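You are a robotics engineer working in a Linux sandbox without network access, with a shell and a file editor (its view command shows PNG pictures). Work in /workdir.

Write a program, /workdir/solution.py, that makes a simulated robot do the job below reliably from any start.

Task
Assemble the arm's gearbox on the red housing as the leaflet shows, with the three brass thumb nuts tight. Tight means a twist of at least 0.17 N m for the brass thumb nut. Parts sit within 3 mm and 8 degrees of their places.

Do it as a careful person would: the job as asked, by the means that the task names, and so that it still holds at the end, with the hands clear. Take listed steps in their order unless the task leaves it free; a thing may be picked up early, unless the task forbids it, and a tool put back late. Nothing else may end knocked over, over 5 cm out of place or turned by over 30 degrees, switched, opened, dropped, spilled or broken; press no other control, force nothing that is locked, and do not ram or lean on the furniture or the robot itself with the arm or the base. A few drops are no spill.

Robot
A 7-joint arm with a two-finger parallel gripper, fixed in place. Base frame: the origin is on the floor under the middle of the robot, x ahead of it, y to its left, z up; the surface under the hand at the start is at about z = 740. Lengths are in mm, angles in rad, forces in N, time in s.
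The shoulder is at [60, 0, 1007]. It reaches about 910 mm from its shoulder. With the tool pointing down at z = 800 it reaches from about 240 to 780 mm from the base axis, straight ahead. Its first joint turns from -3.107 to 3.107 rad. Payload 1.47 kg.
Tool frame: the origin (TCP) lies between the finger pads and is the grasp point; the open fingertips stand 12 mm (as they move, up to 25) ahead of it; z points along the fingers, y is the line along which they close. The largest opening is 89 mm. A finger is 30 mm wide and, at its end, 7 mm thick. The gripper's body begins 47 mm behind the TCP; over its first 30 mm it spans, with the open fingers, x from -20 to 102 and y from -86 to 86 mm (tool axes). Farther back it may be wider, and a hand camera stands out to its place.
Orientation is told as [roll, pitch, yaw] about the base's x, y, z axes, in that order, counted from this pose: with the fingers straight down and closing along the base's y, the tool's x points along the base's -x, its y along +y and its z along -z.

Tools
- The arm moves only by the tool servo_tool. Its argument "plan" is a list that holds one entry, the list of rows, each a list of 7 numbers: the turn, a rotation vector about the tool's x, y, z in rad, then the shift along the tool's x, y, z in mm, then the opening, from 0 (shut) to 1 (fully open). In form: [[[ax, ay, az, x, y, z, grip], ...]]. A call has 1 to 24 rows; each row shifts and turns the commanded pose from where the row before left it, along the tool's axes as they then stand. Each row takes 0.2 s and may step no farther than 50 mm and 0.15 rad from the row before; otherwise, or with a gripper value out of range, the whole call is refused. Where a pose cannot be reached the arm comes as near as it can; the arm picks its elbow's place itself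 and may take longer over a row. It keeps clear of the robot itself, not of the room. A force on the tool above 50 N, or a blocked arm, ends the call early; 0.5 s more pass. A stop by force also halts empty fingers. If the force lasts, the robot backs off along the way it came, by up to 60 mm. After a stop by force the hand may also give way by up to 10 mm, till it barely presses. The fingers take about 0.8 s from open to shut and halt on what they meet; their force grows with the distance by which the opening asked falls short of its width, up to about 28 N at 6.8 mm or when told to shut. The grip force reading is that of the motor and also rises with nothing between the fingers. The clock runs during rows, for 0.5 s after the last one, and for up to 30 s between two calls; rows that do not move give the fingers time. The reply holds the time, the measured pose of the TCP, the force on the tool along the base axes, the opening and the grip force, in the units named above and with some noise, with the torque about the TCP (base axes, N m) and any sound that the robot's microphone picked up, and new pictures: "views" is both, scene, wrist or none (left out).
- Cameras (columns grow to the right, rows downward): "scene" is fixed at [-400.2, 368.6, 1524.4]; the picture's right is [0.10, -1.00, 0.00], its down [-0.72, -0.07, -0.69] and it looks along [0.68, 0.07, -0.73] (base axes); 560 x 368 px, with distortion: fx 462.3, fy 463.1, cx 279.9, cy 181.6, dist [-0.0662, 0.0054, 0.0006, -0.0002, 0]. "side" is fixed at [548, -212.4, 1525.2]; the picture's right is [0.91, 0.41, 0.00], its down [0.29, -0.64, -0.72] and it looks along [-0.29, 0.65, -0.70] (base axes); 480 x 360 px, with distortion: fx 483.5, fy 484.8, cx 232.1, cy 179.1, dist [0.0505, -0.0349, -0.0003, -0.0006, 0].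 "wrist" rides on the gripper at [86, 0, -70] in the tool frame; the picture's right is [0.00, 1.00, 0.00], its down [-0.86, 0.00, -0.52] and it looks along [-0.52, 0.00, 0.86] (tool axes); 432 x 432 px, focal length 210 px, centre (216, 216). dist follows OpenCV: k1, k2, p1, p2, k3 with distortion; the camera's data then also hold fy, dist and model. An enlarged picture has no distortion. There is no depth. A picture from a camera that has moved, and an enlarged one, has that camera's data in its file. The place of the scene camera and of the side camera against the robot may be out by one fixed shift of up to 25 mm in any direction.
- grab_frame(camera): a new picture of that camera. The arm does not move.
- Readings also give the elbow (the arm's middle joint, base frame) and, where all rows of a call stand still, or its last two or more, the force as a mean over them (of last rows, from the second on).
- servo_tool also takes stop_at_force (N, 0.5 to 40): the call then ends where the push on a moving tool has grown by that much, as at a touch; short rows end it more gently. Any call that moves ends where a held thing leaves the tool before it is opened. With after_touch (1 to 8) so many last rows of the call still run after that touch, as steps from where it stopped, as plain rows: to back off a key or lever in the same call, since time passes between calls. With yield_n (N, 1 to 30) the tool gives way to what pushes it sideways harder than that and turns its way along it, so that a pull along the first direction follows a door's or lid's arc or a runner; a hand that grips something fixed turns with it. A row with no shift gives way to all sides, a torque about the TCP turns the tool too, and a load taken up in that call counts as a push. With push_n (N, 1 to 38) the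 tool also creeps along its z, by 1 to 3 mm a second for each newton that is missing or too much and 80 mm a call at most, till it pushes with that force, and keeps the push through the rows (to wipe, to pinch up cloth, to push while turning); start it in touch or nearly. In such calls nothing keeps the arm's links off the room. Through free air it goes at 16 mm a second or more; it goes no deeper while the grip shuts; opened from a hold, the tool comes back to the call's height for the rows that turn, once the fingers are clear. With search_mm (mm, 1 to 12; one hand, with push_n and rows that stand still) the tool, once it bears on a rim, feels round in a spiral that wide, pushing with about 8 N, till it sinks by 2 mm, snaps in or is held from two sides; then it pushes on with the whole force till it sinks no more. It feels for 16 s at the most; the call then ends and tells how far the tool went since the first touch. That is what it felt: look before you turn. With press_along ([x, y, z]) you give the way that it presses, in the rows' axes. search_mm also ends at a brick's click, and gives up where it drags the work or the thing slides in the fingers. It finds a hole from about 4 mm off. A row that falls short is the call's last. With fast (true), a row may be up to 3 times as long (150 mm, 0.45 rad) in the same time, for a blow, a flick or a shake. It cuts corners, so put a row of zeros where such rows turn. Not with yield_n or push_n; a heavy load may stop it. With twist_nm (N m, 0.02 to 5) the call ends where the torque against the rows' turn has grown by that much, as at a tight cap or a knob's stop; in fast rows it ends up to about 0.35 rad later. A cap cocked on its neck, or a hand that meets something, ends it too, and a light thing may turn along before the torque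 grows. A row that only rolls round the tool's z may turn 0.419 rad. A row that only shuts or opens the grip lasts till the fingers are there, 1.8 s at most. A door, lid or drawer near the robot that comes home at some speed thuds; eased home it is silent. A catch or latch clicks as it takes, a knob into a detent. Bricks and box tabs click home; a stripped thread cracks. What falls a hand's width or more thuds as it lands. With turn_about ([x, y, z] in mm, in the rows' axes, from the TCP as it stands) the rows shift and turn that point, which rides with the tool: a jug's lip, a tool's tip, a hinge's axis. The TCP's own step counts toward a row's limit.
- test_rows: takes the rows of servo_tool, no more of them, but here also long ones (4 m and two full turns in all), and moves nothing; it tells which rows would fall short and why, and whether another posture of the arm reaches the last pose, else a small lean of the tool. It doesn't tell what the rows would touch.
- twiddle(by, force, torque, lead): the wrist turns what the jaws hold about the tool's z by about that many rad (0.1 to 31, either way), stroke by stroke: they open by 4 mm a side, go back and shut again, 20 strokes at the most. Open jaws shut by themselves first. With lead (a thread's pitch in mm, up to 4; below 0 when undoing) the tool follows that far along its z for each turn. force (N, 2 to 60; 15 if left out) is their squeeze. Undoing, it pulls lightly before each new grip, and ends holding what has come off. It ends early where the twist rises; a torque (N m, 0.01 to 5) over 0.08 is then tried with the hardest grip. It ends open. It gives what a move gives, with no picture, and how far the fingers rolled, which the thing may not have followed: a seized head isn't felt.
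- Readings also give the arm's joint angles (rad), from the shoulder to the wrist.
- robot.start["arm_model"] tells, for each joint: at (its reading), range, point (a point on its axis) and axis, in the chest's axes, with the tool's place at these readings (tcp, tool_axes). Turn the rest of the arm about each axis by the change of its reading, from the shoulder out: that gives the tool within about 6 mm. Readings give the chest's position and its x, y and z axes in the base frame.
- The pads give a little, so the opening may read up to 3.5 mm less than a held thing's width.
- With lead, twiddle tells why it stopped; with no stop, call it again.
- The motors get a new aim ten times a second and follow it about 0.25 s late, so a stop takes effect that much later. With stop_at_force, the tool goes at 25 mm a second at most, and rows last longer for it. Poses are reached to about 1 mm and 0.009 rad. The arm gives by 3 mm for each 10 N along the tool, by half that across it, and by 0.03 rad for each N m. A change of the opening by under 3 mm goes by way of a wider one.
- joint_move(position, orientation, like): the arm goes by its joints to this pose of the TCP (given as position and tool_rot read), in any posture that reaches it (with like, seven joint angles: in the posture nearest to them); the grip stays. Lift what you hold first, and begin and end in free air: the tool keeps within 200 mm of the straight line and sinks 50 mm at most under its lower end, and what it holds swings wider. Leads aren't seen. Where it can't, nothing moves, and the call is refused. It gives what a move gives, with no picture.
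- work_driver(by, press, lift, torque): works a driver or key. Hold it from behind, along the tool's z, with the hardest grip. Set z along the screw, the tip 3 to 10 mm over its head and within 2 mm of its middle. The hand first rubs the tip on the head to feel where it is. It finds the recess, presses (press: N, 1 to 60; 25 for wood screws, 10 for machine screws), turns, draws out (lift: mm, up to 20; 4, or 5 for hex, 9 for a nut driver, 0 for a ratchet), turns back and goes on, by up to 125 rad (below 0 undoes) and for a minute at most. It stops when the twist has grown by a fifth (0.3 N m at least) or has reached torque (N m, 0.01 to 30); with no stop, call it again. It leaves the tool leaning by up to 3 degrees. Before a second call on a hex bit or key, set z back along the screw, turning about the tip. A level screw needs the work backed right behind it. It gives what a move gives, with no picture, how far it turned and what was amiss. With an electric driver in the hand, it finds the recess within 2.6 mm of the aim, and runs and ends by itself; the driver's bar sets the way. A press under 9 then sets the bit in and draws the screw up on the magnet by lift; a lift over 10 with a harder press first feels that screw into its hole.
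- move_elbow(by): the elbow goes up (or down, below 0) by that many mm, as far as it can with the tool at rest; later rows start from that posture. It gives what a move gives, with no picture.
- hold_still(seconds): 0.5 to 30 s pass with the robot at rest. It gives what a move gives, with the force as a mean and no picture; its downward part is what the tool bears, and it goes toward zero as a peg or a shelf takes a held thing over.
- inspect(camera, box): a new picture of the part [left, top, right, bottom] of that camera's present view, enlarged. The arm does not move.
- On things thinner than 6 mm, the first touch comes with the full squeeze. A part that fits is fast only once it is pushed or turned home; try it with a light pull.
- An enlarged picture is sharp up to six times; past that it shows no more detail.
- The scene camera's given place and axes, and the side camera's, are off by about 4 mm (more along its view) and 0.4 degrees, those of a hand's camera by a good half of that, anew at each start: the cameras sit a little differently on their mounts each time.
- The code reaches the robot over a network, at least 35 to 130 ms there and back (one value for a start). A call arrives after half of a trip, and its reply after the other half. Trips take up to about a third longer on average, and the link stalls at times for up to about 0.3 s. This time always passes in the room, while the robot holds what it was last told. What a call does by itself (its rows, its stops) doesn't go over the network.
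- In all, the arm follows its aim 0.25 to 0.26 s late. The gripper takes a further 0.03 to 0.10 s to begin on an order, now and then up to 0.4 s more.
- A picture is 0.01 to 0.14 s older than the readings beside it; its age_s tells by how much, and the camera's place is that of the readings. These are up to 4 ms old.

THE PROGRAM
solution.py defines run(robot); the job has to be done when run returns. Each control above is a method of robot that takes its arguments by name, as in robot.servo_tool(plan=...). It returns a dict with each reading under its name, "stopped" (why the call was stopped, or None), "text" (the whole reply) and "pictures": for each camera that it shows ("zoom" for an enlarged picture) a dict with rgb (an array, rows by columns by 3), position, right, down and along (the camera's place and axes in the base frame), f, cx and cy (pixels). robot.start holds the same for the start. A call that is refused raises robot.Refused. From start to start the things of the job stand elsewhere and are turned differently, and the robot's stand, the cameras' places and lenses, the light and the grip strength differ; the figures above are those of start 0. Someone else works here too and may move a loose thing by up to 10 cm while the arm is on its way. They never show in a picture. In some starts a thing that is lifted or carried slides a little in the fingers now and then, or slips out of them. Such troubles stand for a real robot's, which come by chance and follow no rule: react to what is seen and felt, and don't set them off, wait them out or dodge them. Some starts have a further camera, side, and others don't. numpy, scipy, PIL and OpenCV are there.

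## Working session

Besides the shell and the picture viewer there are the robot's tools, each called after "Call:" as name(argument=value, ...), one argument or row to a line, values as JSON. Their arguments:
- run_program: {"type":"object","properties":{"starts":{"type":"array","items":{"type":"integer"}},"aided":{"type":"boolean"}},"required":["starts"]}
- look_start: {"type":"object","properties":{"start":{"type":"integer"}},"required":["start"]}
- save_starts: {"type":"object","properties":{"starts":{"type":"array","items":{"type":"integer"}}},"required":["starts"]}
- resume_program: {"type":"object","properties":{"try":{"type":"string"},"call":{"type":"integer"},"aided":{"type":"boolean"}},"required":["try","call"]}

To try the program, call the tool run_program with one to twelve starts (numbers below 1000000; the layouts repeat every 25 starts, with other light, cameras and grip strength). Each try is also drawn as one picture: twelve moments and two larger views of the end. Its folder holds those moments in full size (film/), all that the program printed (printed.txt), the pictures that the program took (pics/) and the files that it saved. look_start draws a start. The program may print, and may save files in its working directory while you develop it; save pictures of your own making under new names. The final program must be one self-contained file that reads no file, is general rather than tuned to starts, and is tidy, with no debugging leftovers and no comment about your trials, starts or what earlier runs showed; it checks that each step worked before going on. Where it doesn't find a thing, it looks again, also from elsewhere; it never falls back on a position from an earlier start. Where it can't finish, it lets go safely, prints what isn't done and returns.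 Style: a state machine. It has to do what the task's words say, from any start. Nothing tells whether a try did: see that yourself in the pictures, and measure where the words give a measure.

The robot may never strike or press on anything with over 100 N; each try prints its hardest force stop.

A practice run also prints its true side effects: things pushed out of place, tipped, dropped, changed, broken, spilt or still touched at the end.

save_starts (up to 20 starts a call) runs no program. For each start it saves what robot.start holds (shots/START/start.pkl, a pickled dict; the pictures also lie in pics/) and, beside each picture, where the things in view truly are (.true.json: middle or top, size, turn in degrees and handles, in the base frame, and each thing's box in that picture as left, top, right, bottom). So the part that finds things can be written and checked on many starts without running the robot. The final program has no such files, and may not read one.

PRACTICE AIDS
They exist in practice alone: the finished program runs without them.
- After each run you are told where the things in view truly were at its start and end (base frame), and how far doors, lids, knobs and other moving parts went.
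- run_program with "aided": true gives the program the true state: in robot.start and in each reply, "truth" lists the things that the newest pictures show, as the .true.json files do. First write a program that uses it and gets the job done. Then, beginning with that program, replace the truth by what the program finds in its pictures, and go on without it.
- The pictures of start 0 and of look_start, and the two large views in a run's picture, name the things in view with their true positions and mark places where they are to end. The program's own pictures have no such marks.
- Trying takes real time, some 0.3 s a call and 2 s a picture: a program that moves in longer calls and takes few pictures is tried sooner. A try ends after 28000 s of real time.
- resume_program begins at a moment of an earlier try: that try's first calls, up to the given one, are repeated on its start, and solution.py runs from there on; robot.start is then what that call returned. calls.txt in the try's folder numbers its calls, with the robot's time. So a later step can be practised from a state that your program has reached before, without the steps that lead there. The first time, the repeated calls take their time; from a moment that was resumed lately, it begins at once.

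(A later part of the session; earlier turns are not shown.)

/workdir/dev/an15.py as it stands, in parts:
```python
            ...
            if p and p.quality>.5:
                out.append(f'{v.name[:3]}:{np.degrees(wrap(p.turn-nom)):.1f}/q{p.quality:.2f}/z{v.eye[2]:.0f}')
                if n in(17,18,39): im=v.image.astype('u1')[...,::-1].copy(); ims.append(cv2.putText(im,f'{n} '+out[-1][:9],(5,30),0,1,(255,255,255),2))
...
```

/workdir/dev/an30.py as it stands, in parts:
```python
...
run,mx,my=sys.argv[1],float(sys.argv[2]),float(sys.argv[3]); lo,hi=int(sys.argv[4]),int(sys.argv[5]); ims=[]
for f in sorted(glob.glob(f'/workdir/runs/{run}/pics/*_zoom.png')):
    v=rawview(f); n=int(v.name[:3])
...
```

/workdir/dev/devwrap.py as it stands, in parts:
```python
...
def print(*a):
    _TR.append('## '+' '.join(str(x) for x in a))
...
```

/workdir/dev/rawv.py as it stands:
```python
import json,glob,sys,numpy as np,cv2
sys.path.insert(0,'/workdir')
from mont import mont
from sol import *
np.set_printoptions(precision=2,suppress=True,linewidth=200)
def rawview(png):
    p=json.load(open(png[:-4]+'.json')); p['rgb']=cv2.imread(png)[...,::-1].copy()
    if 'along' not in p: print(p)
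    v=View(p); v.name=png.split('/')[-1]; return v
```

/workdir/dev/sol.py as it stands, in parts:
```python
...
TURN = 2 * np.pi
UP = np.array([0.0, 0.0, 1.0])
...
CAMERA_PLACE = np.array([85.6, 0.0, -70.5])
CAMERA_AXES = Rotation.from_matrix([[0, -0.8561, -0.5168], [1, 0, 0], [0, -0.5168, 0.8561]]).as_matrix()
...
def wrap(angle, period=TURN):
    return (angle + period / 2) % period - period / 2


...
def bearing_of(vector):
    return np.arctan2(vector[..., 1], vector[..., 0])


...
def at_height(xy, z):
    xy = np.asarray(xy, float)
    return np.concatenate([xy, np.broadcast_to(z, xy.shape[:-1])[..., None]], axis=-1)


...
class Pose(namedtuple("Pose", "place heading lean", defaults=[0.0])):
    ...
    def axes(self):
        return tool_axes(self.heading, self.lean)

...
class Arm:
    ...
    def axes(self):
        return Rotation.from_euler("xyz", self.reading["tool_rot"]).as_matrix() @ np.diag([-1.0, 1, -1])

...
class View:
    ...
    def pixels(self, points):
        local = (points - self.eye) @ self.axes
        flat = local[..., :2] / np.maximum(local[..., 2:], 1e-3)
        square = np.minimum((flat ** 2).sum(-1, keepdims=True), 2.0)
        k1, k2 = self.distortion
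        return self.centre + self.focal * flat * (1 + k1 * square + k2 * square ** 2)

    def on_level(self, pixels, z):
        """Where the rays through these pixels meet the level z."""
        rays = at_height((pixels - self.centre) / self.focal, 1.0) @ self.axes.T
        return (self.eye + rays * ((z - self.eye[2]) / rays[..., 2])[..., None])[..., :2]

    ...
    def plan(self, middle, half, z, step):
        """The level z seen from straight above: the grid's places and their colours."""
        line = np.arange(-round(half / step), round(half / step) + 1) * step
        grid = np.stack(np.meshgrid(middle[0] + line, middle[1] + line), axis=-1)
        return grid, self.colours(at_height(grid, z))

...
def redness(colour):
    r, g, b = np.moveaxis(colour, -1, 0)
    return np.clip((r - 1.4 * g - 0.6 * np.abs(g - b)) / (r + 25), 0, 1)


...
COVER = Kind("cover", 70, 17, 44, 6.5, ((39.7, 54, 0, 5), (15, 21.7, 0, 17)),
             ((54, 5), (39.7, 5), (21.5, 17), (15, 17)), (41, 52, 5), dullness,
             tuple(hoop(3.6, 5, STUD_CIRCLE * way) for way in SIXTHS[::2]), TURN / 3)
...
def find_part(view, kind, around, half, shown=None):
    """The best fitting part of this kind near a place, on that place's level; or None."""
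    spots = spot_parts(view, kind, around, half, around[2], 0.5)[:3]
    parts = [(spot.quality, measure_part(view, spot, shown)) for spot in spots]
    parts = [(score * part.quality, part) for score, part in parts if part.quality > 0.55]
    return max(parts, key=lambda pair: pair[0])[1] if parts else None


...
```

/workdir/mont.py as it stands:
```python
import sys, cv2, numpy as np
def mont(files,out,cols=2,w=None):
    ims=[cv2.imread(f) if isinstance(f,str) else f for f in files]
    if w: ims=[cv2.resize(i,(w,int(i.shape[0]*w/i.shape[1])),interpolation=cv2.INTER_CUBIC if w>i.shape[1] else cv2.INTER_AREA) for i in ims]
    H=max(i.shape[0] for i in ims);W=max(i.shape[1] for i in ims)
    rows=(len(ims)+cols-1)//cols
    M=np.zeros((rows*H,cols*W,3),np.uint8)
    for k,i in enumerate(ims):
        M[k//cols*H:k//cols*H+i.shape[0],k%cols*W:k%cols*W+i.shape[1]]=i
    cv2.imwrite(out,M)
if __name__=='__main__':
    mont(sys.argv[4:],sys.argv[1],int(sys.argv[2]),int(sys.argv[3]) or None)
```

View /workdir/tmp.png

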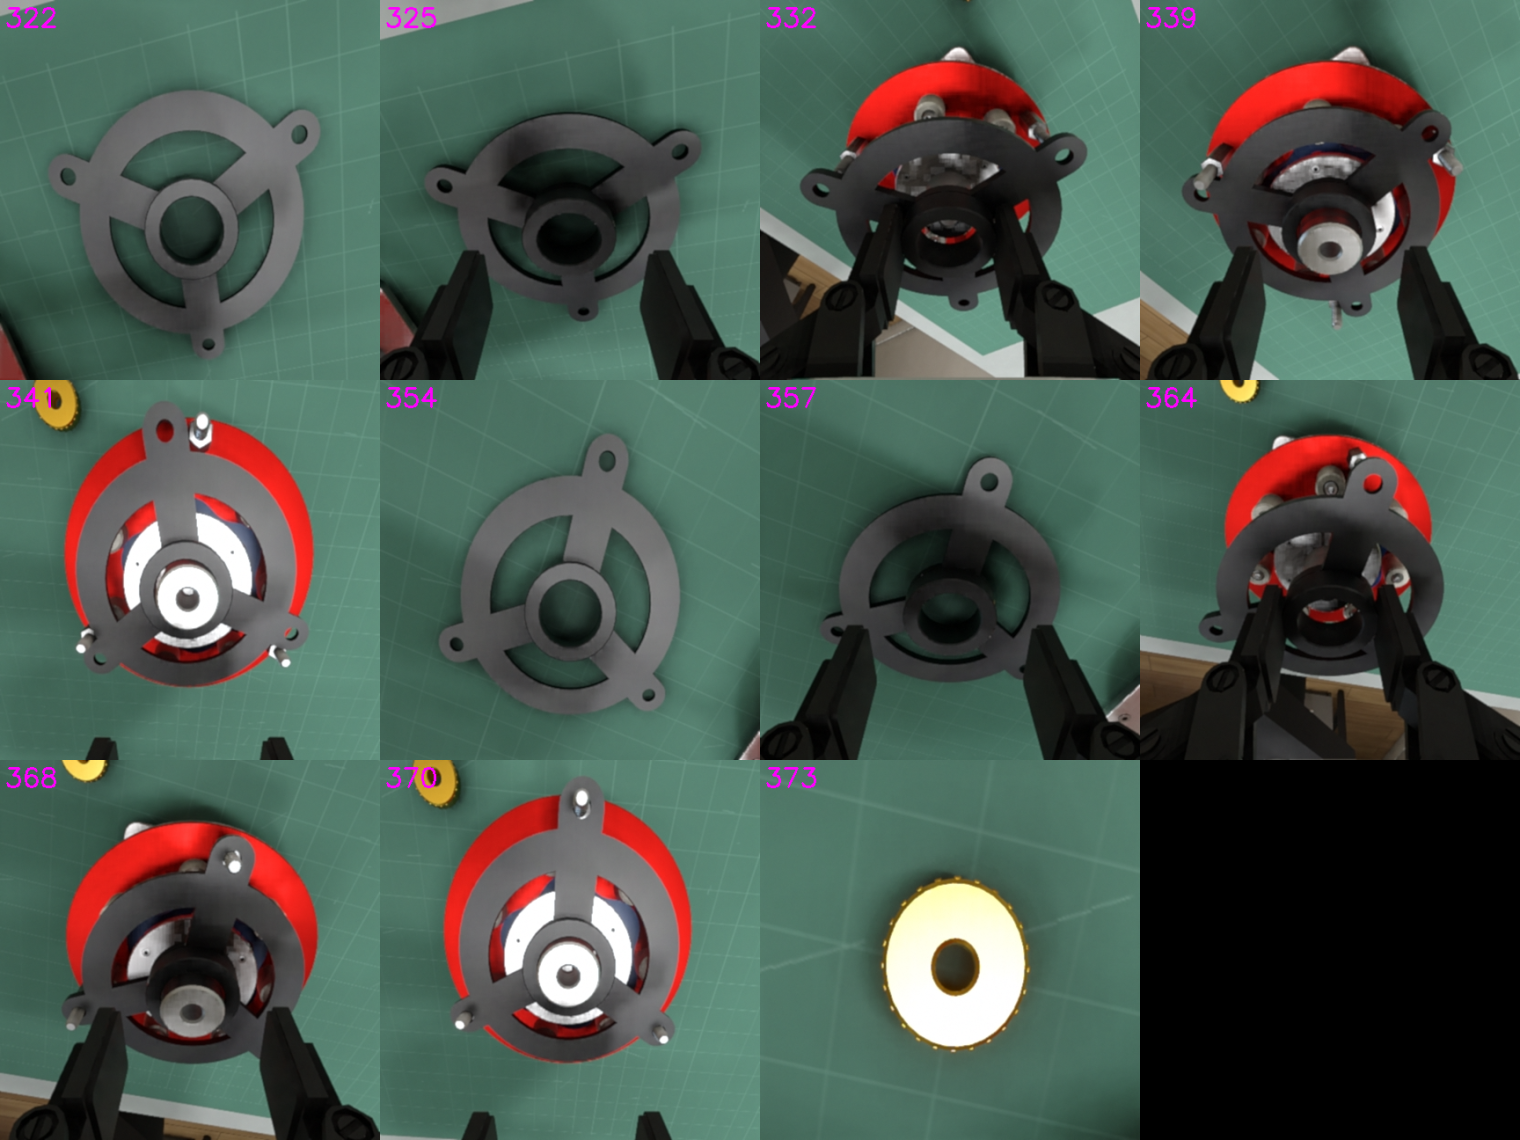

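```bash
cd /workdir/dev; cat > an32.py <<'E'
from rawv import *
d='/workdir/runs/028_start70/pics/'
mid=np.array([412,410.4])
for n in (322,325,332,339,341,354,357,364,368,370):
    v=rawview(d+f'{n}_zoom.png'); ax=v.axes@CAMERA_AXES.T; tcp=v.eye-ax@CAMERA_PLACE
    print(n,'tcp',tcp,'heading',np.degrees(bearing_of(ax[:,0])).round(2),'z axis',ax[:,2].round(3),end=' ')
    if n in(332,364):
        for z in (30,31.2,33):
            p=find_part(v,COVER,tcp-z*UP,8); print('\n     ',z,p and (p.place,np.degrees(wrap(p.turn-np.pi/4,TURN/3)).round(2),round(p.quality,2)),end='')
        print()
    else:
        P=at_height(mid,821.) if n in(339,341,368,370) else (np.array([580,346,740.]) if n<330 else at_height(tcp[:2],740.))
        p=find_part(v,COVER,P,8 if n>330 and n not in(354,357) else 90); print(p and (p.place,np.degrees(wrap(p.turn-np.pi/4,TURN/3)).round(2),round(p.quality,2)))
E
OMP_NUM_THREADS=1 python3 an32.py; sed -n 290,312p ../runs/028_start70/calls.txt | tr '\n' ';'; ls ../runs/028_start70/pics | sed -n '/^3[0-4]/p' | grep png | tr '\n' ' '; cat ../runs/028_start70/pics/332_zoom.json
```

```text
322 tcp [532.69 309.37 901.32] heading 33.37 z axis [ 0.  0. -1.] (array([578.12, 339.7 , 740.  ]), np.float64(57.25), 0.89)
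325 tcp [573.74 339.52 802.87] heading 33.4 z axis [-0.  0. -1.] (array([577.39, 339.21, 740.  ]), np.float64(57.28), 0.79)
332 tcp [408.96 412.02 881.6 ] heading 96.01 z axis [-0.   -0.01 -1.  ] 
      30 (array([409.58, 412.97, 851.6 ]), np.float64(0.11), 0.65)
      31.2 None
      33 None
339 tcp [408.79 410.88 887.45] heading 101.66 z axis [ 0. -0. -1.] (array([408.35, 412.65, 821.  ]), np.float64(12.36), 0.69)
341 tcp [376.34 370.82 921.63] heading 49.38 z axis [-0. -0. -1.] (array([410.91, 411.9 , 821.  ]), np.float64(12.3), 0.77)
354 tcp [256.45 481.44 900.77] heading 68.01 z axis [ 0. -0. -1.] (array([277.7 , 531.99, 740.  ]), np.float64(8.21), 0.9)
357 tcp [276.41 531.07 801.79] heading 67.96 z axis [ 0. -0. -1.] (array([277.65, 531.41, 740.  ]), np.float64(8.17), 0.76)
364 tcp [410.57 409.06 884.16] heading 59.66 z axis [ 0. -0. -1.] 
      30 (array([412.19, 410.16, 854.16]), np.float64(-0.2), 0.71)
      31.2 (array([411.56, 409.19, 852.96]), np.float64(12.08), 0.65)
      33 (array([409.9 , 406.65, 851.16]), np.float64(15.45), 0.57)
368 tcp [411.17 410.35 887.5 ] heading 59.73 z axis [ 0. -0. -1.] (array([411.88, 410.05, 821.  ]), np.float64(-0.49), 0.7)
370 tcp [376.   370.81 919.66] heading 49.5 z axis [-0.  0. -1.] (array([412.5, 410.2, 821. ]), np.float64(-0.26), 0.73)
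290 494.1 s servo_tool;291 494.1 s inspect;292 496.6 s servo_tool;293 513.5 s servo_tool;294 522.2 s servo_tool;295 523.2 s servo_tool;296 524.8 s servo_tool;297 524.8 s inspect;298 527.7 s servo_tool;299 527.8 s inspect;300 552.6 s servo_tool;301 554.1 s servo_tool;302 556.7 s servo_tool;303 558.4 s servo_tool;304 560.0 s servo_tool;305 564.9 s servo_tool;306 568.0 s servo_tool;307 569.1 s servo_tool;308 570.7 s servo_tool;309 572.0 s servo_tool;310 574.8 s servo_tool;311 574.8 s inspect;312 576.8 s servo_tool;300_zoom.png 303_zoom.png 306_zoom.png 313_zoom.png 317_zoom.png 319_zoom.png 322_zoom.png 325_zoom.png 332_zoom.png 339_zoom.png 341_zoom.png {"position": [400.1, 497.5, 951.7], "right": [0.9945, 0.1047, -0.002], "down": [0.0905, -0.8489, 0.5209], "along": [0.0528, -0.5182, -0.8537], "f": 286.3, "cx": 212.6, "cy": 205.8, "age_s": 0.035}
```

```bash
cd /workdir/dev; cat > an33.py <<'E'
from rawv import *
run=sys.argv[1]; P=np.array([float(a) for a in sys.argv[2:5]]); half=float(sys.argv[5]); ims=[]
for f in sorted(glob.glob(f'/workdir/runs/{run}/pics/*.png')):
    if 'zoom' not in f and 'wrist' not in f: continue
    v=rawview(f); px=v.pixels(P[None])[0]
    if (abs(px-216)<216).all() and (P-v.eye)@v.axes[:,2]>0:
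        g,c=v.plan(P[:2],half,P[2],half/130)
        im=np.nan_to_num(c)[::-1].astype('u1')[...,::-1].copy(); ims.append(cv2.putText(im,v.name[:3]+f' z{v.eye[2]:.0f}',(5,20),0,.7,(255,0,255),2))
print(len(ims)); mont(ims[:30],'/workdir/tmp.png',6,260)
E
OMP_NUM_THREADS=1 python3 an33.py 028_start67 400 -350 752 80
```

```text
20
```

View /workdir/tmp.png

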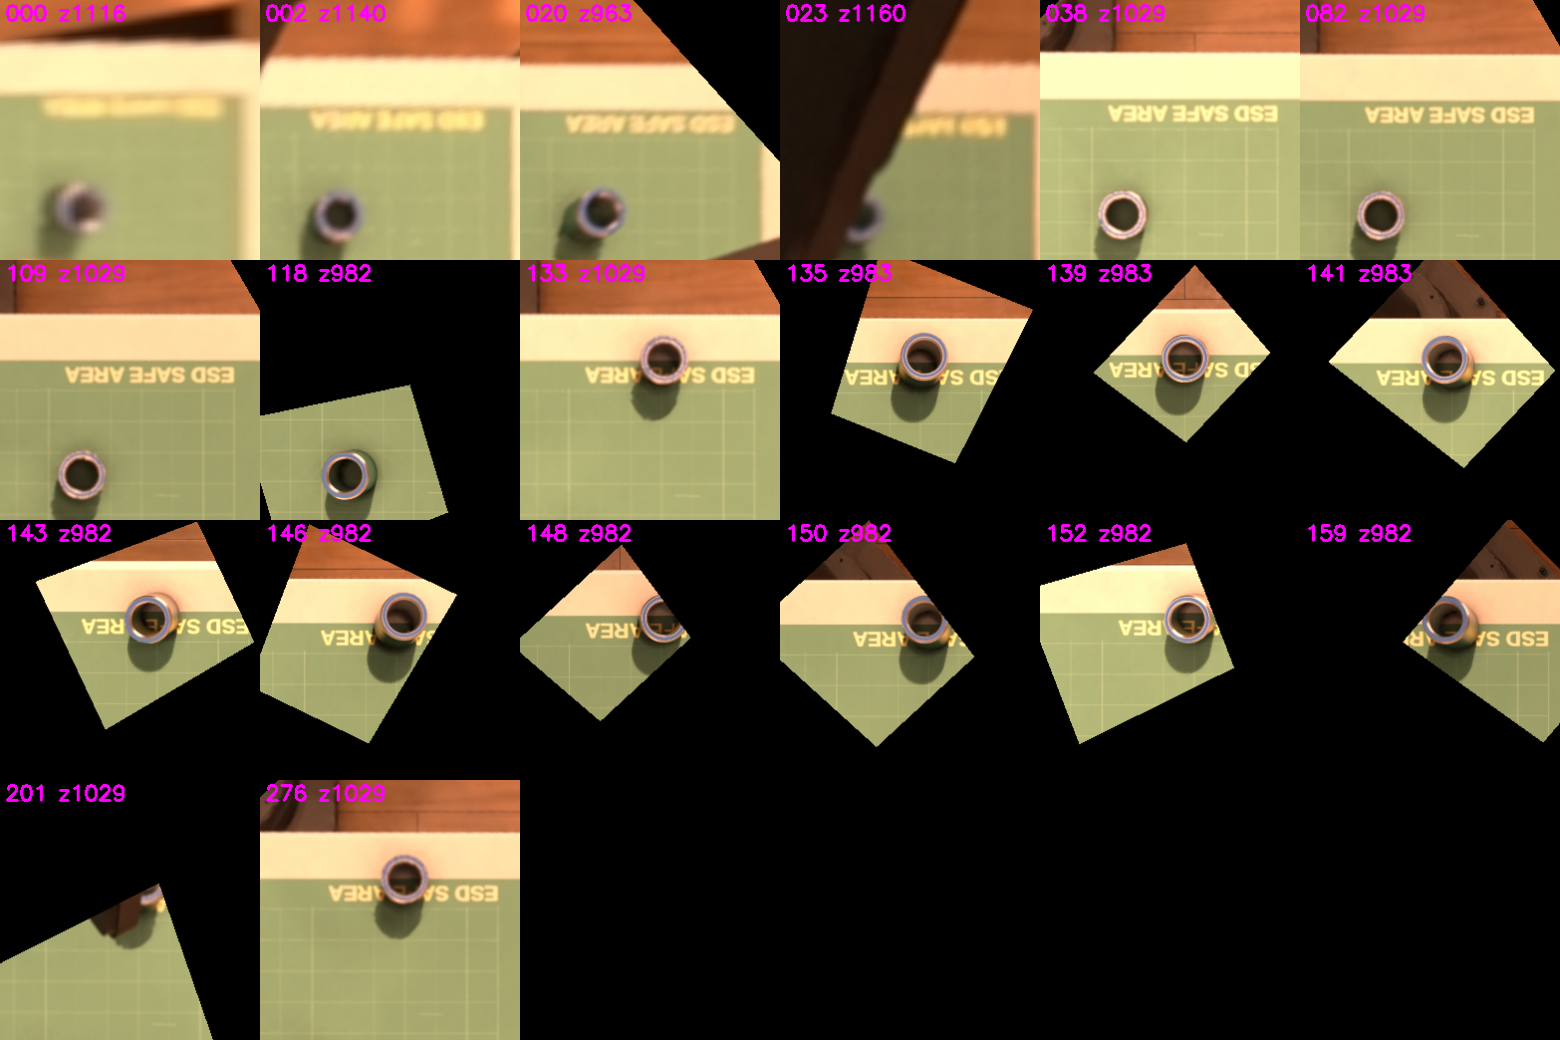

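```bash
cd /workdir/dev; cat > an34.py <<'E'
from rawv import *
run=sys.argv[1]; lo,hi=int(sys.argv[2]),int(sys.argv[3]); ims=[]
for f in sorted(glob.glob(f'/workdir/runs/{run}/pics/*_zoom.png')):
    v=rawview(f); n=int(v.name[:3])
    if lo<=n<=hi:
        c=v.on_level(np.array([216.,216]),746.)
        ims.append(cv2.putText(v.image.astype('u1')[...,::-1].copy(),f'{n} {c[0]:.0f},{c[1]:.0f}',(5,30),0,1,(255,0,255),2))
print(len(ims)); mont(ims[:48],'/workdir/tmp.png',8,200)
E
OMP_NUM_THREADS=1 python3 an34.py 028_start67 24 200; cat > an35.py <<'E'
from rawv import *
import os
seen={}
for d in sorted(glob.glob('/workdir/runs/*')):
    n=int(d.split('start')[1]); F=sorted(glob.glob(d+'/pics/*_zoom.png'))
    if int(d.split('/')[-1][:3])<12 or n in seen or len(F)<8: continue
    G=[];R=[]
    for f in F[:6]:
        im=cv2.imread(f)[...,::-1].astype(float); r,g,b=np.moveaxis(im,-1,0)
        m=(g>r*1.0)&(g>b*1.02)&(g<240)&(g>40); G.append(im[m]); R.append(im[(redness(im)>.3)&(r<250)])
    G=np.concatenate(G); R=np.concatenate(R); g=np.median(G,axis=0); seen[n]=(d[14:],g,np.median(G[:,0]/G[:,1]),np.median(G[:,2]/G[:,1]),np.median(R,axis=0),len(G))
for n,(d,g,a,b,r,k) in sorted(seen.items(),key=lambda p:p[1][2]/p[1][3]): print(f'{d} {g.astype(int)} r/g {a:.2f} b/g {b:.2f} r/b {a/b:.2f} red {r.astype(int)}')
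E
OMP_NUM_THREADS=1 python3 an35.py
```

```text
54
028_start46 [ 68 109 101] r/g 0.61 b/g 0.93 r/b 0.66 red [162  21  19]
020_start110 [60 98 89] r/g 0.61 b/g 0.90 r/b 0.68 red [147  17  15]
012_start51 [58 92 84] r/g 0.63 b/g 0.91 r/b 0.69 red [149  16  14]
020_start125 [ 76 118 108] r/g 0.64 b/g 0.91 r/b 0.70 red [185  25  21]
021_start16 [58 91 82] r/g 0.63 b/g 0.90 r/b 0.70 red [148  17  14]
017_start78 [ 66 106  93] r/g 0.62 b/g 0.88 r/b 0.70 red [171  23  18]
023_start44 [55 89 76] r/g 0.61 b/g 0.85 r/b 0.72 red [144  16  12]
020_start106 [ 68 106  94] r/g 0.64 b/g 0.89 r/b 0.72 red [165  20  17]
028_start40 [ 77 119 107] r/g 0.64 b/g 0.89 r/b 0.72 red [177  22  17]
021_start14 [58 91 78] r/g 0.62 b/g 0.85 r/b 0.73 red [157  19  14]
023_start130 [ 73 113 100] r/g 0.64 b/g 0.88 r/b 0.73 red [170  21  17]
028_start47 [ 69 108  93] r/g 0.63 b/g 0.86 r/b 0.73 red [165  20  16]
018_start104 [ 73 112  98] r/g 0.64 b/g 0.88 r/b 0.74 red [174  22  18]
023_start39 [57 89 75] r/g 0.64 b/g 0.84 r/b 0.76 red [161  18  14]
021_start21 [ 66 104  87] r/g 0.63 b/g 0.83 r/b 0.76 red [157  19  13]
021_start12 [ 67 103  88] r/g 0.64 b/g 0.85 r/b 0.76 red [167  19  14]
023_start45 [ 77 116 101] r/g 0.66 b/g 0.87 r/b 0.76 red [184  24  18]
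012_start55 [ 68 102  89] r/g 0.66 b/g 0.87 r/b 0.76 red [179  22  17]
028_start70 [ 78 117 102] r/g 0.66 b/g 0.87 r/b 0.77 red [183  23  18]
021_start19 [ 80 120 104] r/g 0.67 b/g 0.87 r/b 0.77 red [182  22  17]
016_start61 [ 70 102  90] r/g 0.68 b/g 0.88 r/b 0.77 red [175  21  16]
020_start107 [ 67 102  86] r/g 0.65 b/g 0.84 r/b 0.78 red [164  19  14]
023_start37 [65 99 83] r/g 0.65 b/g 0.84 r/b 0.78 red [170  21  15]
018_start101 [ 74 110  94] r/g 0.66 b/g 0.85 r/b 0.78 red [177  22  16]
020_start105 [ 70 109  89] r/g 0.63 b/g 0.81 r/b 0.78 red [174  22  15]
020_start109 [66 99 84] r/g 0.66 b/g 0.84 r/b 0.78 red [163  18  14]
012_start54 [ 72 106  90] r/g 0.67 b/g 0.84 r/b 0.80 red [170  20  14]
023_start22 [ 69 103  87] r/g 0.67 b/g 0.84 r/b 0.80 red [171  19  14]
015_start81 [ 66 100  82] r/g 0.65 b/g 0.82 r/b 0.80 red [163  19  13]
017_start77 [ 77 115  96] r/g 0.67 b/g 0.84 r/b 0.80 red [164  18  13]
012_start56 [64 97 80] r/g 0.66 b/g 0.83 r/b 0.80 red [157  17  12]
017_start79 [ 71 105  88] r/g 0.68 b/g 0.83 r/b 0.81 red [177  21  15]
017_start80 [66 97 80] r/g 0.67 b/g 0.83 r/b 0.81 red [170  20  14]
018_start100 [ 78 111  95] r/g 0.70 b/g 0.86 r/b 0.81 red [177  20  15]
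017_start83 [ 88 126 105] r/g 0.69 b/g 0.83 r/b 0.82 red [188  23  17]
020_start111 [60 92 73] r/g 0.65 b/g 0.79 r/b 0.82 red [159  17  11]
021_start15 [66 96 80] r/g 0.68 b/g 0.83 r/b 0.82 red [171  19  14]
012_start52 [ 71 104  86] r/g 0.68 b/g 0.83 r/b 0.82 red [168  19  13]
028_start129 [64 97 76] r/g 0.65 b/g 0.78 r/b 0.83 red [157  18  11]
021_start20 [69 99 82] r/g 0.69 b/g 0.82 r/b 0.83 red [171  19  13]
016_start59 [ 71 103  85] r/g 0.68 b/g 0.82 r/b 0.83 red [178  21  15]
028_start49 [65 95 78] r/g 0.68 b/g 0.82 r/b 0.83 red [163  17  12]
021_start13 [ 76 111  90] r/g 0.68 b/g 0.81 r/b 0.84 red [177  21  14]
028_start43 [ 77 108  91] r/g 0.71 b/g 0.84 r/b 0.84 red [179  19  14]
020_start108 [ 83 117  98] r/g 0.70 b/g 0.83 r/b 0.84 red [187  22  16]
012_start53 [ 72 107  84] r/g 0.67 b/g 0.79 r/b 0.85 red [162  18  11]
018_start85 [ 88 122 102] r/g 0.72 b/g 0.84 r/b 0.86 red [194  22  15]
018_start86 [ 82 118  95] r/g 0.69 b/g 0.80 r/b 0.86 red [187  22  15]
012_start57 [ 70 101  80] r/g 0.69 b/g 0.80 r/b 0.87 red [165  17  11]
028_start41 [ 83 118  95] r/g 0.70 b/g 0.81 r/b 0.87 red [184  21  15]
018_start84 [57 83 66] r/g 0.69 b/g 0.79 r/b 0.87 red [154  14   9]
028_start137 [65 96 74] r/g 0.68 b/g 0.77 r/b 0.87 red [165  18  11]
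012_start50 [ 74 106  84] r/g 0.70 b/g 0.80 r/b 0.88 red [175  19  12]
015_start76 [66 92 75] r/g 0.71 b/g 0.81 r/b 0.88 red [166  17  11]
016_start60 [ 69 101  79] r/g 0.69 b/g 0.78 r/b 0.88 red [170  19  12]
023_start24 [ 76 111  85] r/g 0.68 b/g 0.77 r/b 0.88 red [173  20  12]
023_start42 [ 87 118  97] r/g 0.74 b/g 0.83 r/b 0.90 red [188  21  14]
018_start103 [ 81 111  90] r/g 0.73 b/g 0.81 r/b 0.90 red [193  22  15]
018_start102 [ 88 123  96] r/g 0.71 b/g 0.78 r/b 0.91 red [194  23  14]
021_start17 [104 139 112] r/g 0.73 b/g 0.80 r/b 0.91 red [180  22  16]
021_start18 [ 74 101  80] r/g 0.73 b/g 0.79 r/b 0.92 red [174  18  11]
028_start126 [ 87 115  93] r/g 0.75 b/g 0.80 r/b 0.93 red [189  20  13]
016_start58 [ 82 112  88] r/g 0.73 b/g 0.77 r/b 0.94 red [192  24  18]
016_start75 [ 93 126  98] r/g 0.74 b/g 0.78 r/b 0.95 red [184  21  14]
023_start136 [ 73 101  77] r/g 0.72 b/g 0.75 r/b 0.96 red [183  20  11]
017_start82 [ 82 112  85] r/g 0.73 b/g 0.76 r/b 0.96 red [166  17  10]
023_start23 [74 98 76] r/g 0.75 b/g 0.77 r/b 0.97 red [175  18  10]
028_start133 [ 72 102  74] r/g 0.71 b/g 0.73 r/b 0.97 red [171  18  10]
028_start67 [139 141  92] r/g 0.99 b/g 0.65 r/b 1.53 red [190  15   7]
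```

View /workdir/tmp.png

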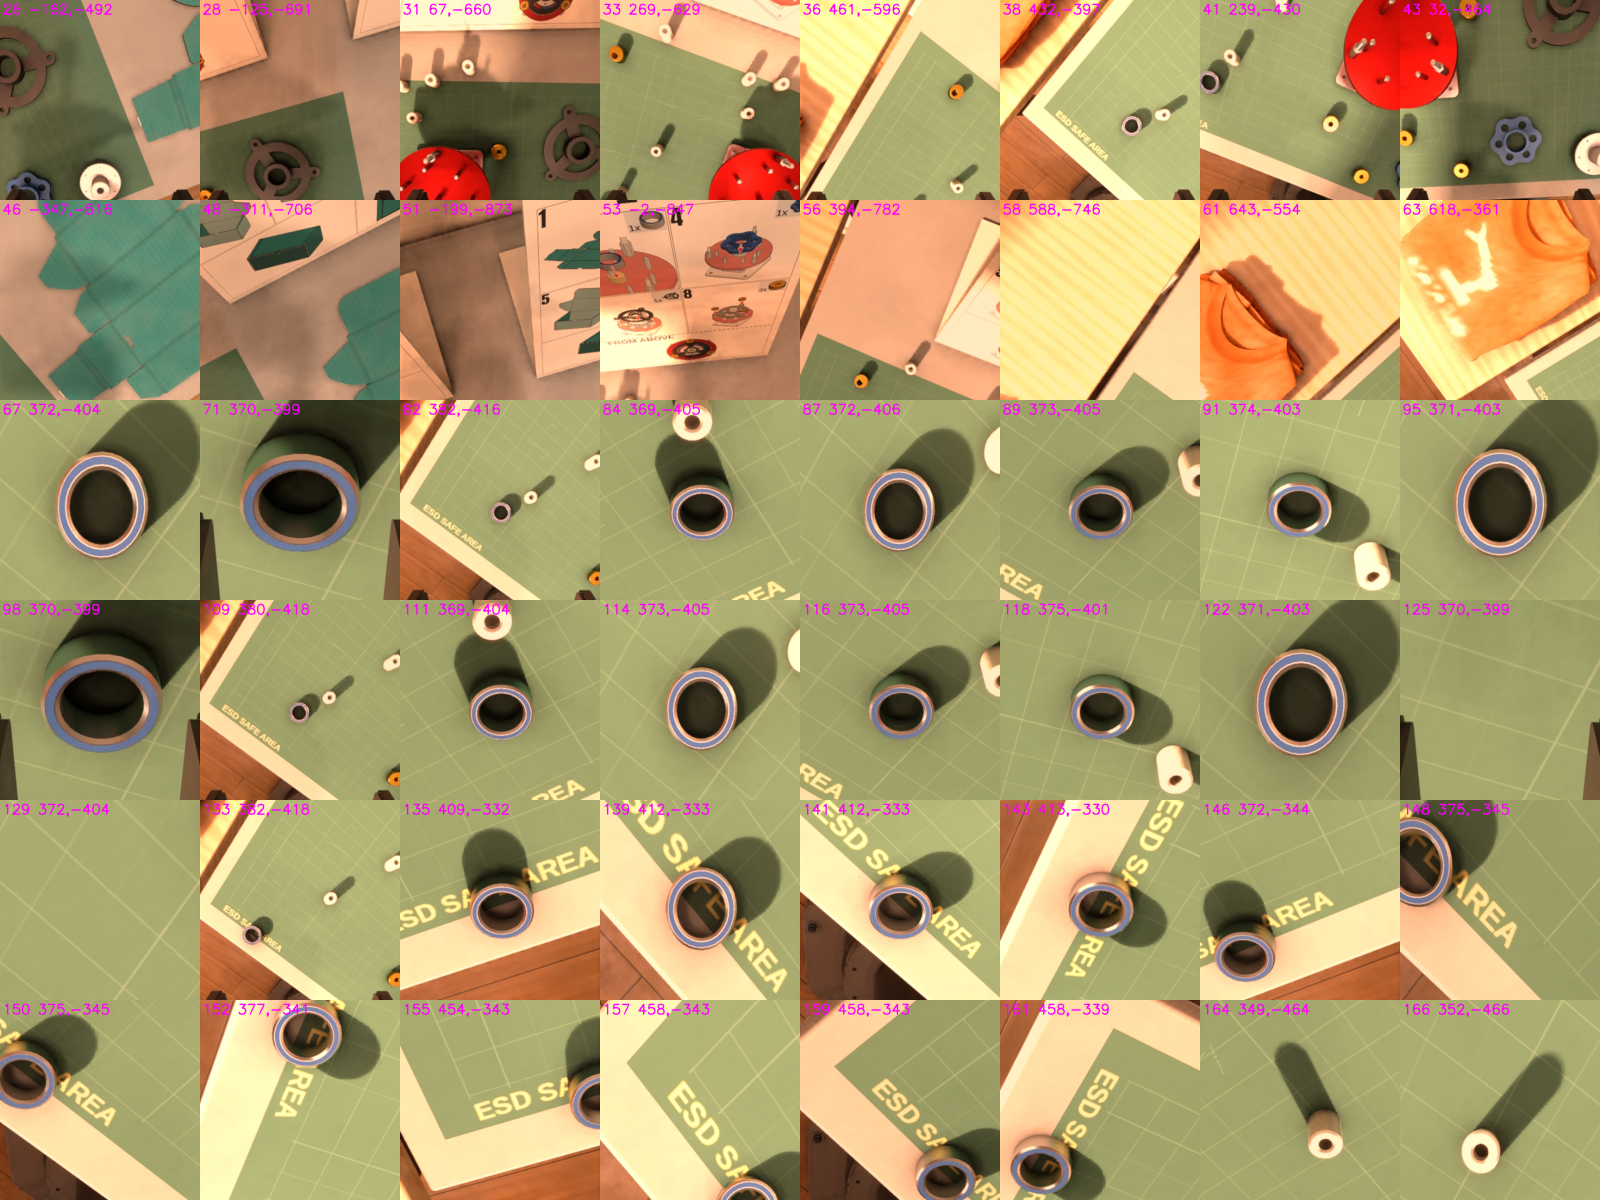

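```bash
cd /workdir/dev
ls ../shots | tr '\n' ' '; df -h /workdir | tail -1
```

```text
0 1 10 11 12 13 14 15 16 17 18 19 2 20 21 3 4 5 6 7 8 9 /dev/vda        252G  6.6G   75G   9% /
```

Call:
save_starts(
  starts=[200,201,202,203,204,205,206,207,208,209,210,211,212,213,214,215,216,217,218,219],
)

```text
shots/200: start.pkl, pics/000_scene.true.json, pics/000_wrist.true.json, pics/000_side.true.json
shots/201: start.pkl, pics/000_scene.true.json, pics/000_wrist.true.json, pics/000_side.true.json
shots/202: start.pkl, pics/000_scene.true.json, pics/000_wrist.true.json, pics/000_side.true.json
shots/203: start.pkl, pics/000_scene.true.json, pics/000_wrist.true.json, pics/000_side.true.json
shots/204: start.pkl, pics/000_scene.true.json, pics/000_wrist.true.json, pics/000_side.true.json
shots/205: start.pkl, pics/000_scene.true.json, pics/000_wrist.true.json, pics/000_side.true.json
shots/206: start.pkl, pics/000_scene.true.json, pics/000_wrist.true.json, pics/000_side.true.json
shots/207: start.pkl, pics/000_scene.true.json, pics/000_wrist.true.json, pics/000_side.true.json
shots/208: start.pkl, pics/000_scene.true.json, pics/000_wrist.true.json, pics/000_side.true.json
shots/209: start.pkl, pics/000_scene.true.json, pics/000_wrist.true.json, pics/000_side.true.json
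shots/210: start.pkl, pics/000_scene.true.json, pics/000_wrist.true.json, pics/000_side.true.json
shots/211: start.pkl, pics/000_scene.true.json, pics/000_wrist.true.json, pics/000_side.true.json
shots/212: start.pkl, pics/000_scene.true.json, pics/000_wrist.true.json, pics/000_side.true.json
shots/213: start.pkl, pics/000_scene.true.json, pics/000_wrist.true.json, pics/000_side.true.json
shots/214: start.pkl, pics/000_scene.true.json, pics/000_wrist.true.json, pics/000_side.true.json
shots/215: start.pkl, pics/000_scene.true.json, pics/000_wrist.true.json, pics/000_side.true.json
shots/216: start.pkl, pics/000_scene.true.json, pics/000_wrist.true.json, pics/000_side.true.json
shots/217: start.pkl, pics/000_scene.true.json, pics/000_wrist.true.json, pics/000_side.true.json
shots/218: start.pkl, pics/000_scene.true.json, pics/000_wrist.true.json, pics/000_side.true.json
shots/219: start.pkl, pics/000_scene.true.json, pics/000_wrist.true.json, pics/000_side.true.json
```

```bash
cd /workdir; ls; ls dev; wc -l dev/s*.py solution.py
```

```text
dev
mont.py
pics
runs
shots
solution.py
start0
tmp.png
an1.py
an10.py
an11.py
an12.py
an13.py
an14.py
an15.py
an16.py
an17.py
an18.py
an19.py
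an2.py
an20.py
an21.py
an22.py
an23.py
an24.py
an25.py
an26.py
an27.py
an28.py
an29.py
an3.py
an30.py
an31.py
an32.py
an33.py
an34.py
an35.py
an4.py
an5.py
an6.py
an7.py
an8.py
an9.py
bak020
bak023
build.py
cal_cam.npy
cal_mix.npy
cal_tool.npy
camds.pkl
cand028.py
d1.py
d2.py
d3.py
d3x.py
d4.py
d5.py
d5x.py
d6.py
d6x.py
d7.py
d7x.py
d8.py
d8x.py
data.py
dbase.py
devwrap.py
e1.py
e2.py
e3.py
e4.py
e5.py
e6.py
e7.py
edit21.py
edit22.py
edit23.py
edit25.py
edit26.py
edit27.py
edit28.py
endv.py
ev.py
ev2.py
fe.py
good023.py
kin.py
last.py
layouts.pkl
lib0.py
lint.py
mkstate.py
rawv.py
s1_core.py
s2_vision.py
s2b_old.txt
s2b_parts.py
s2c_fallen.py
s3_old.txt
s3_plan.py
s4_job.py
s4_old.txt
sd.py
slips.py
smoke.py
sol.py
sub.py
t1.py
t10.py
t11.py
t2.py
t3.py
t4.py
t5.py
t6.py
t7.py
t8.py
t9.py
tr.sh
v1.py
v10.py
v11.py
v12.py
v13.py
v14.py
v15.py
v2.py
v3.py
v4.py
v5.py
v6.py
v7.py
v8.py
v9.py
vis0.py
   266 dev/s1_core.py
   275 dev/s2_vision.py
   251 dev/s2b_parts.py
   151 dev/s2c_fallen.py
   299 dev/s3_plan.py
   645 dev/s4_job.py
    14 dev/sd.py
    11 dev/slips.py
    47 dev/smoke.py
  1887 dev/sol.py
     4 dev/sub.py
  1887 solution.py
  5737 total
```

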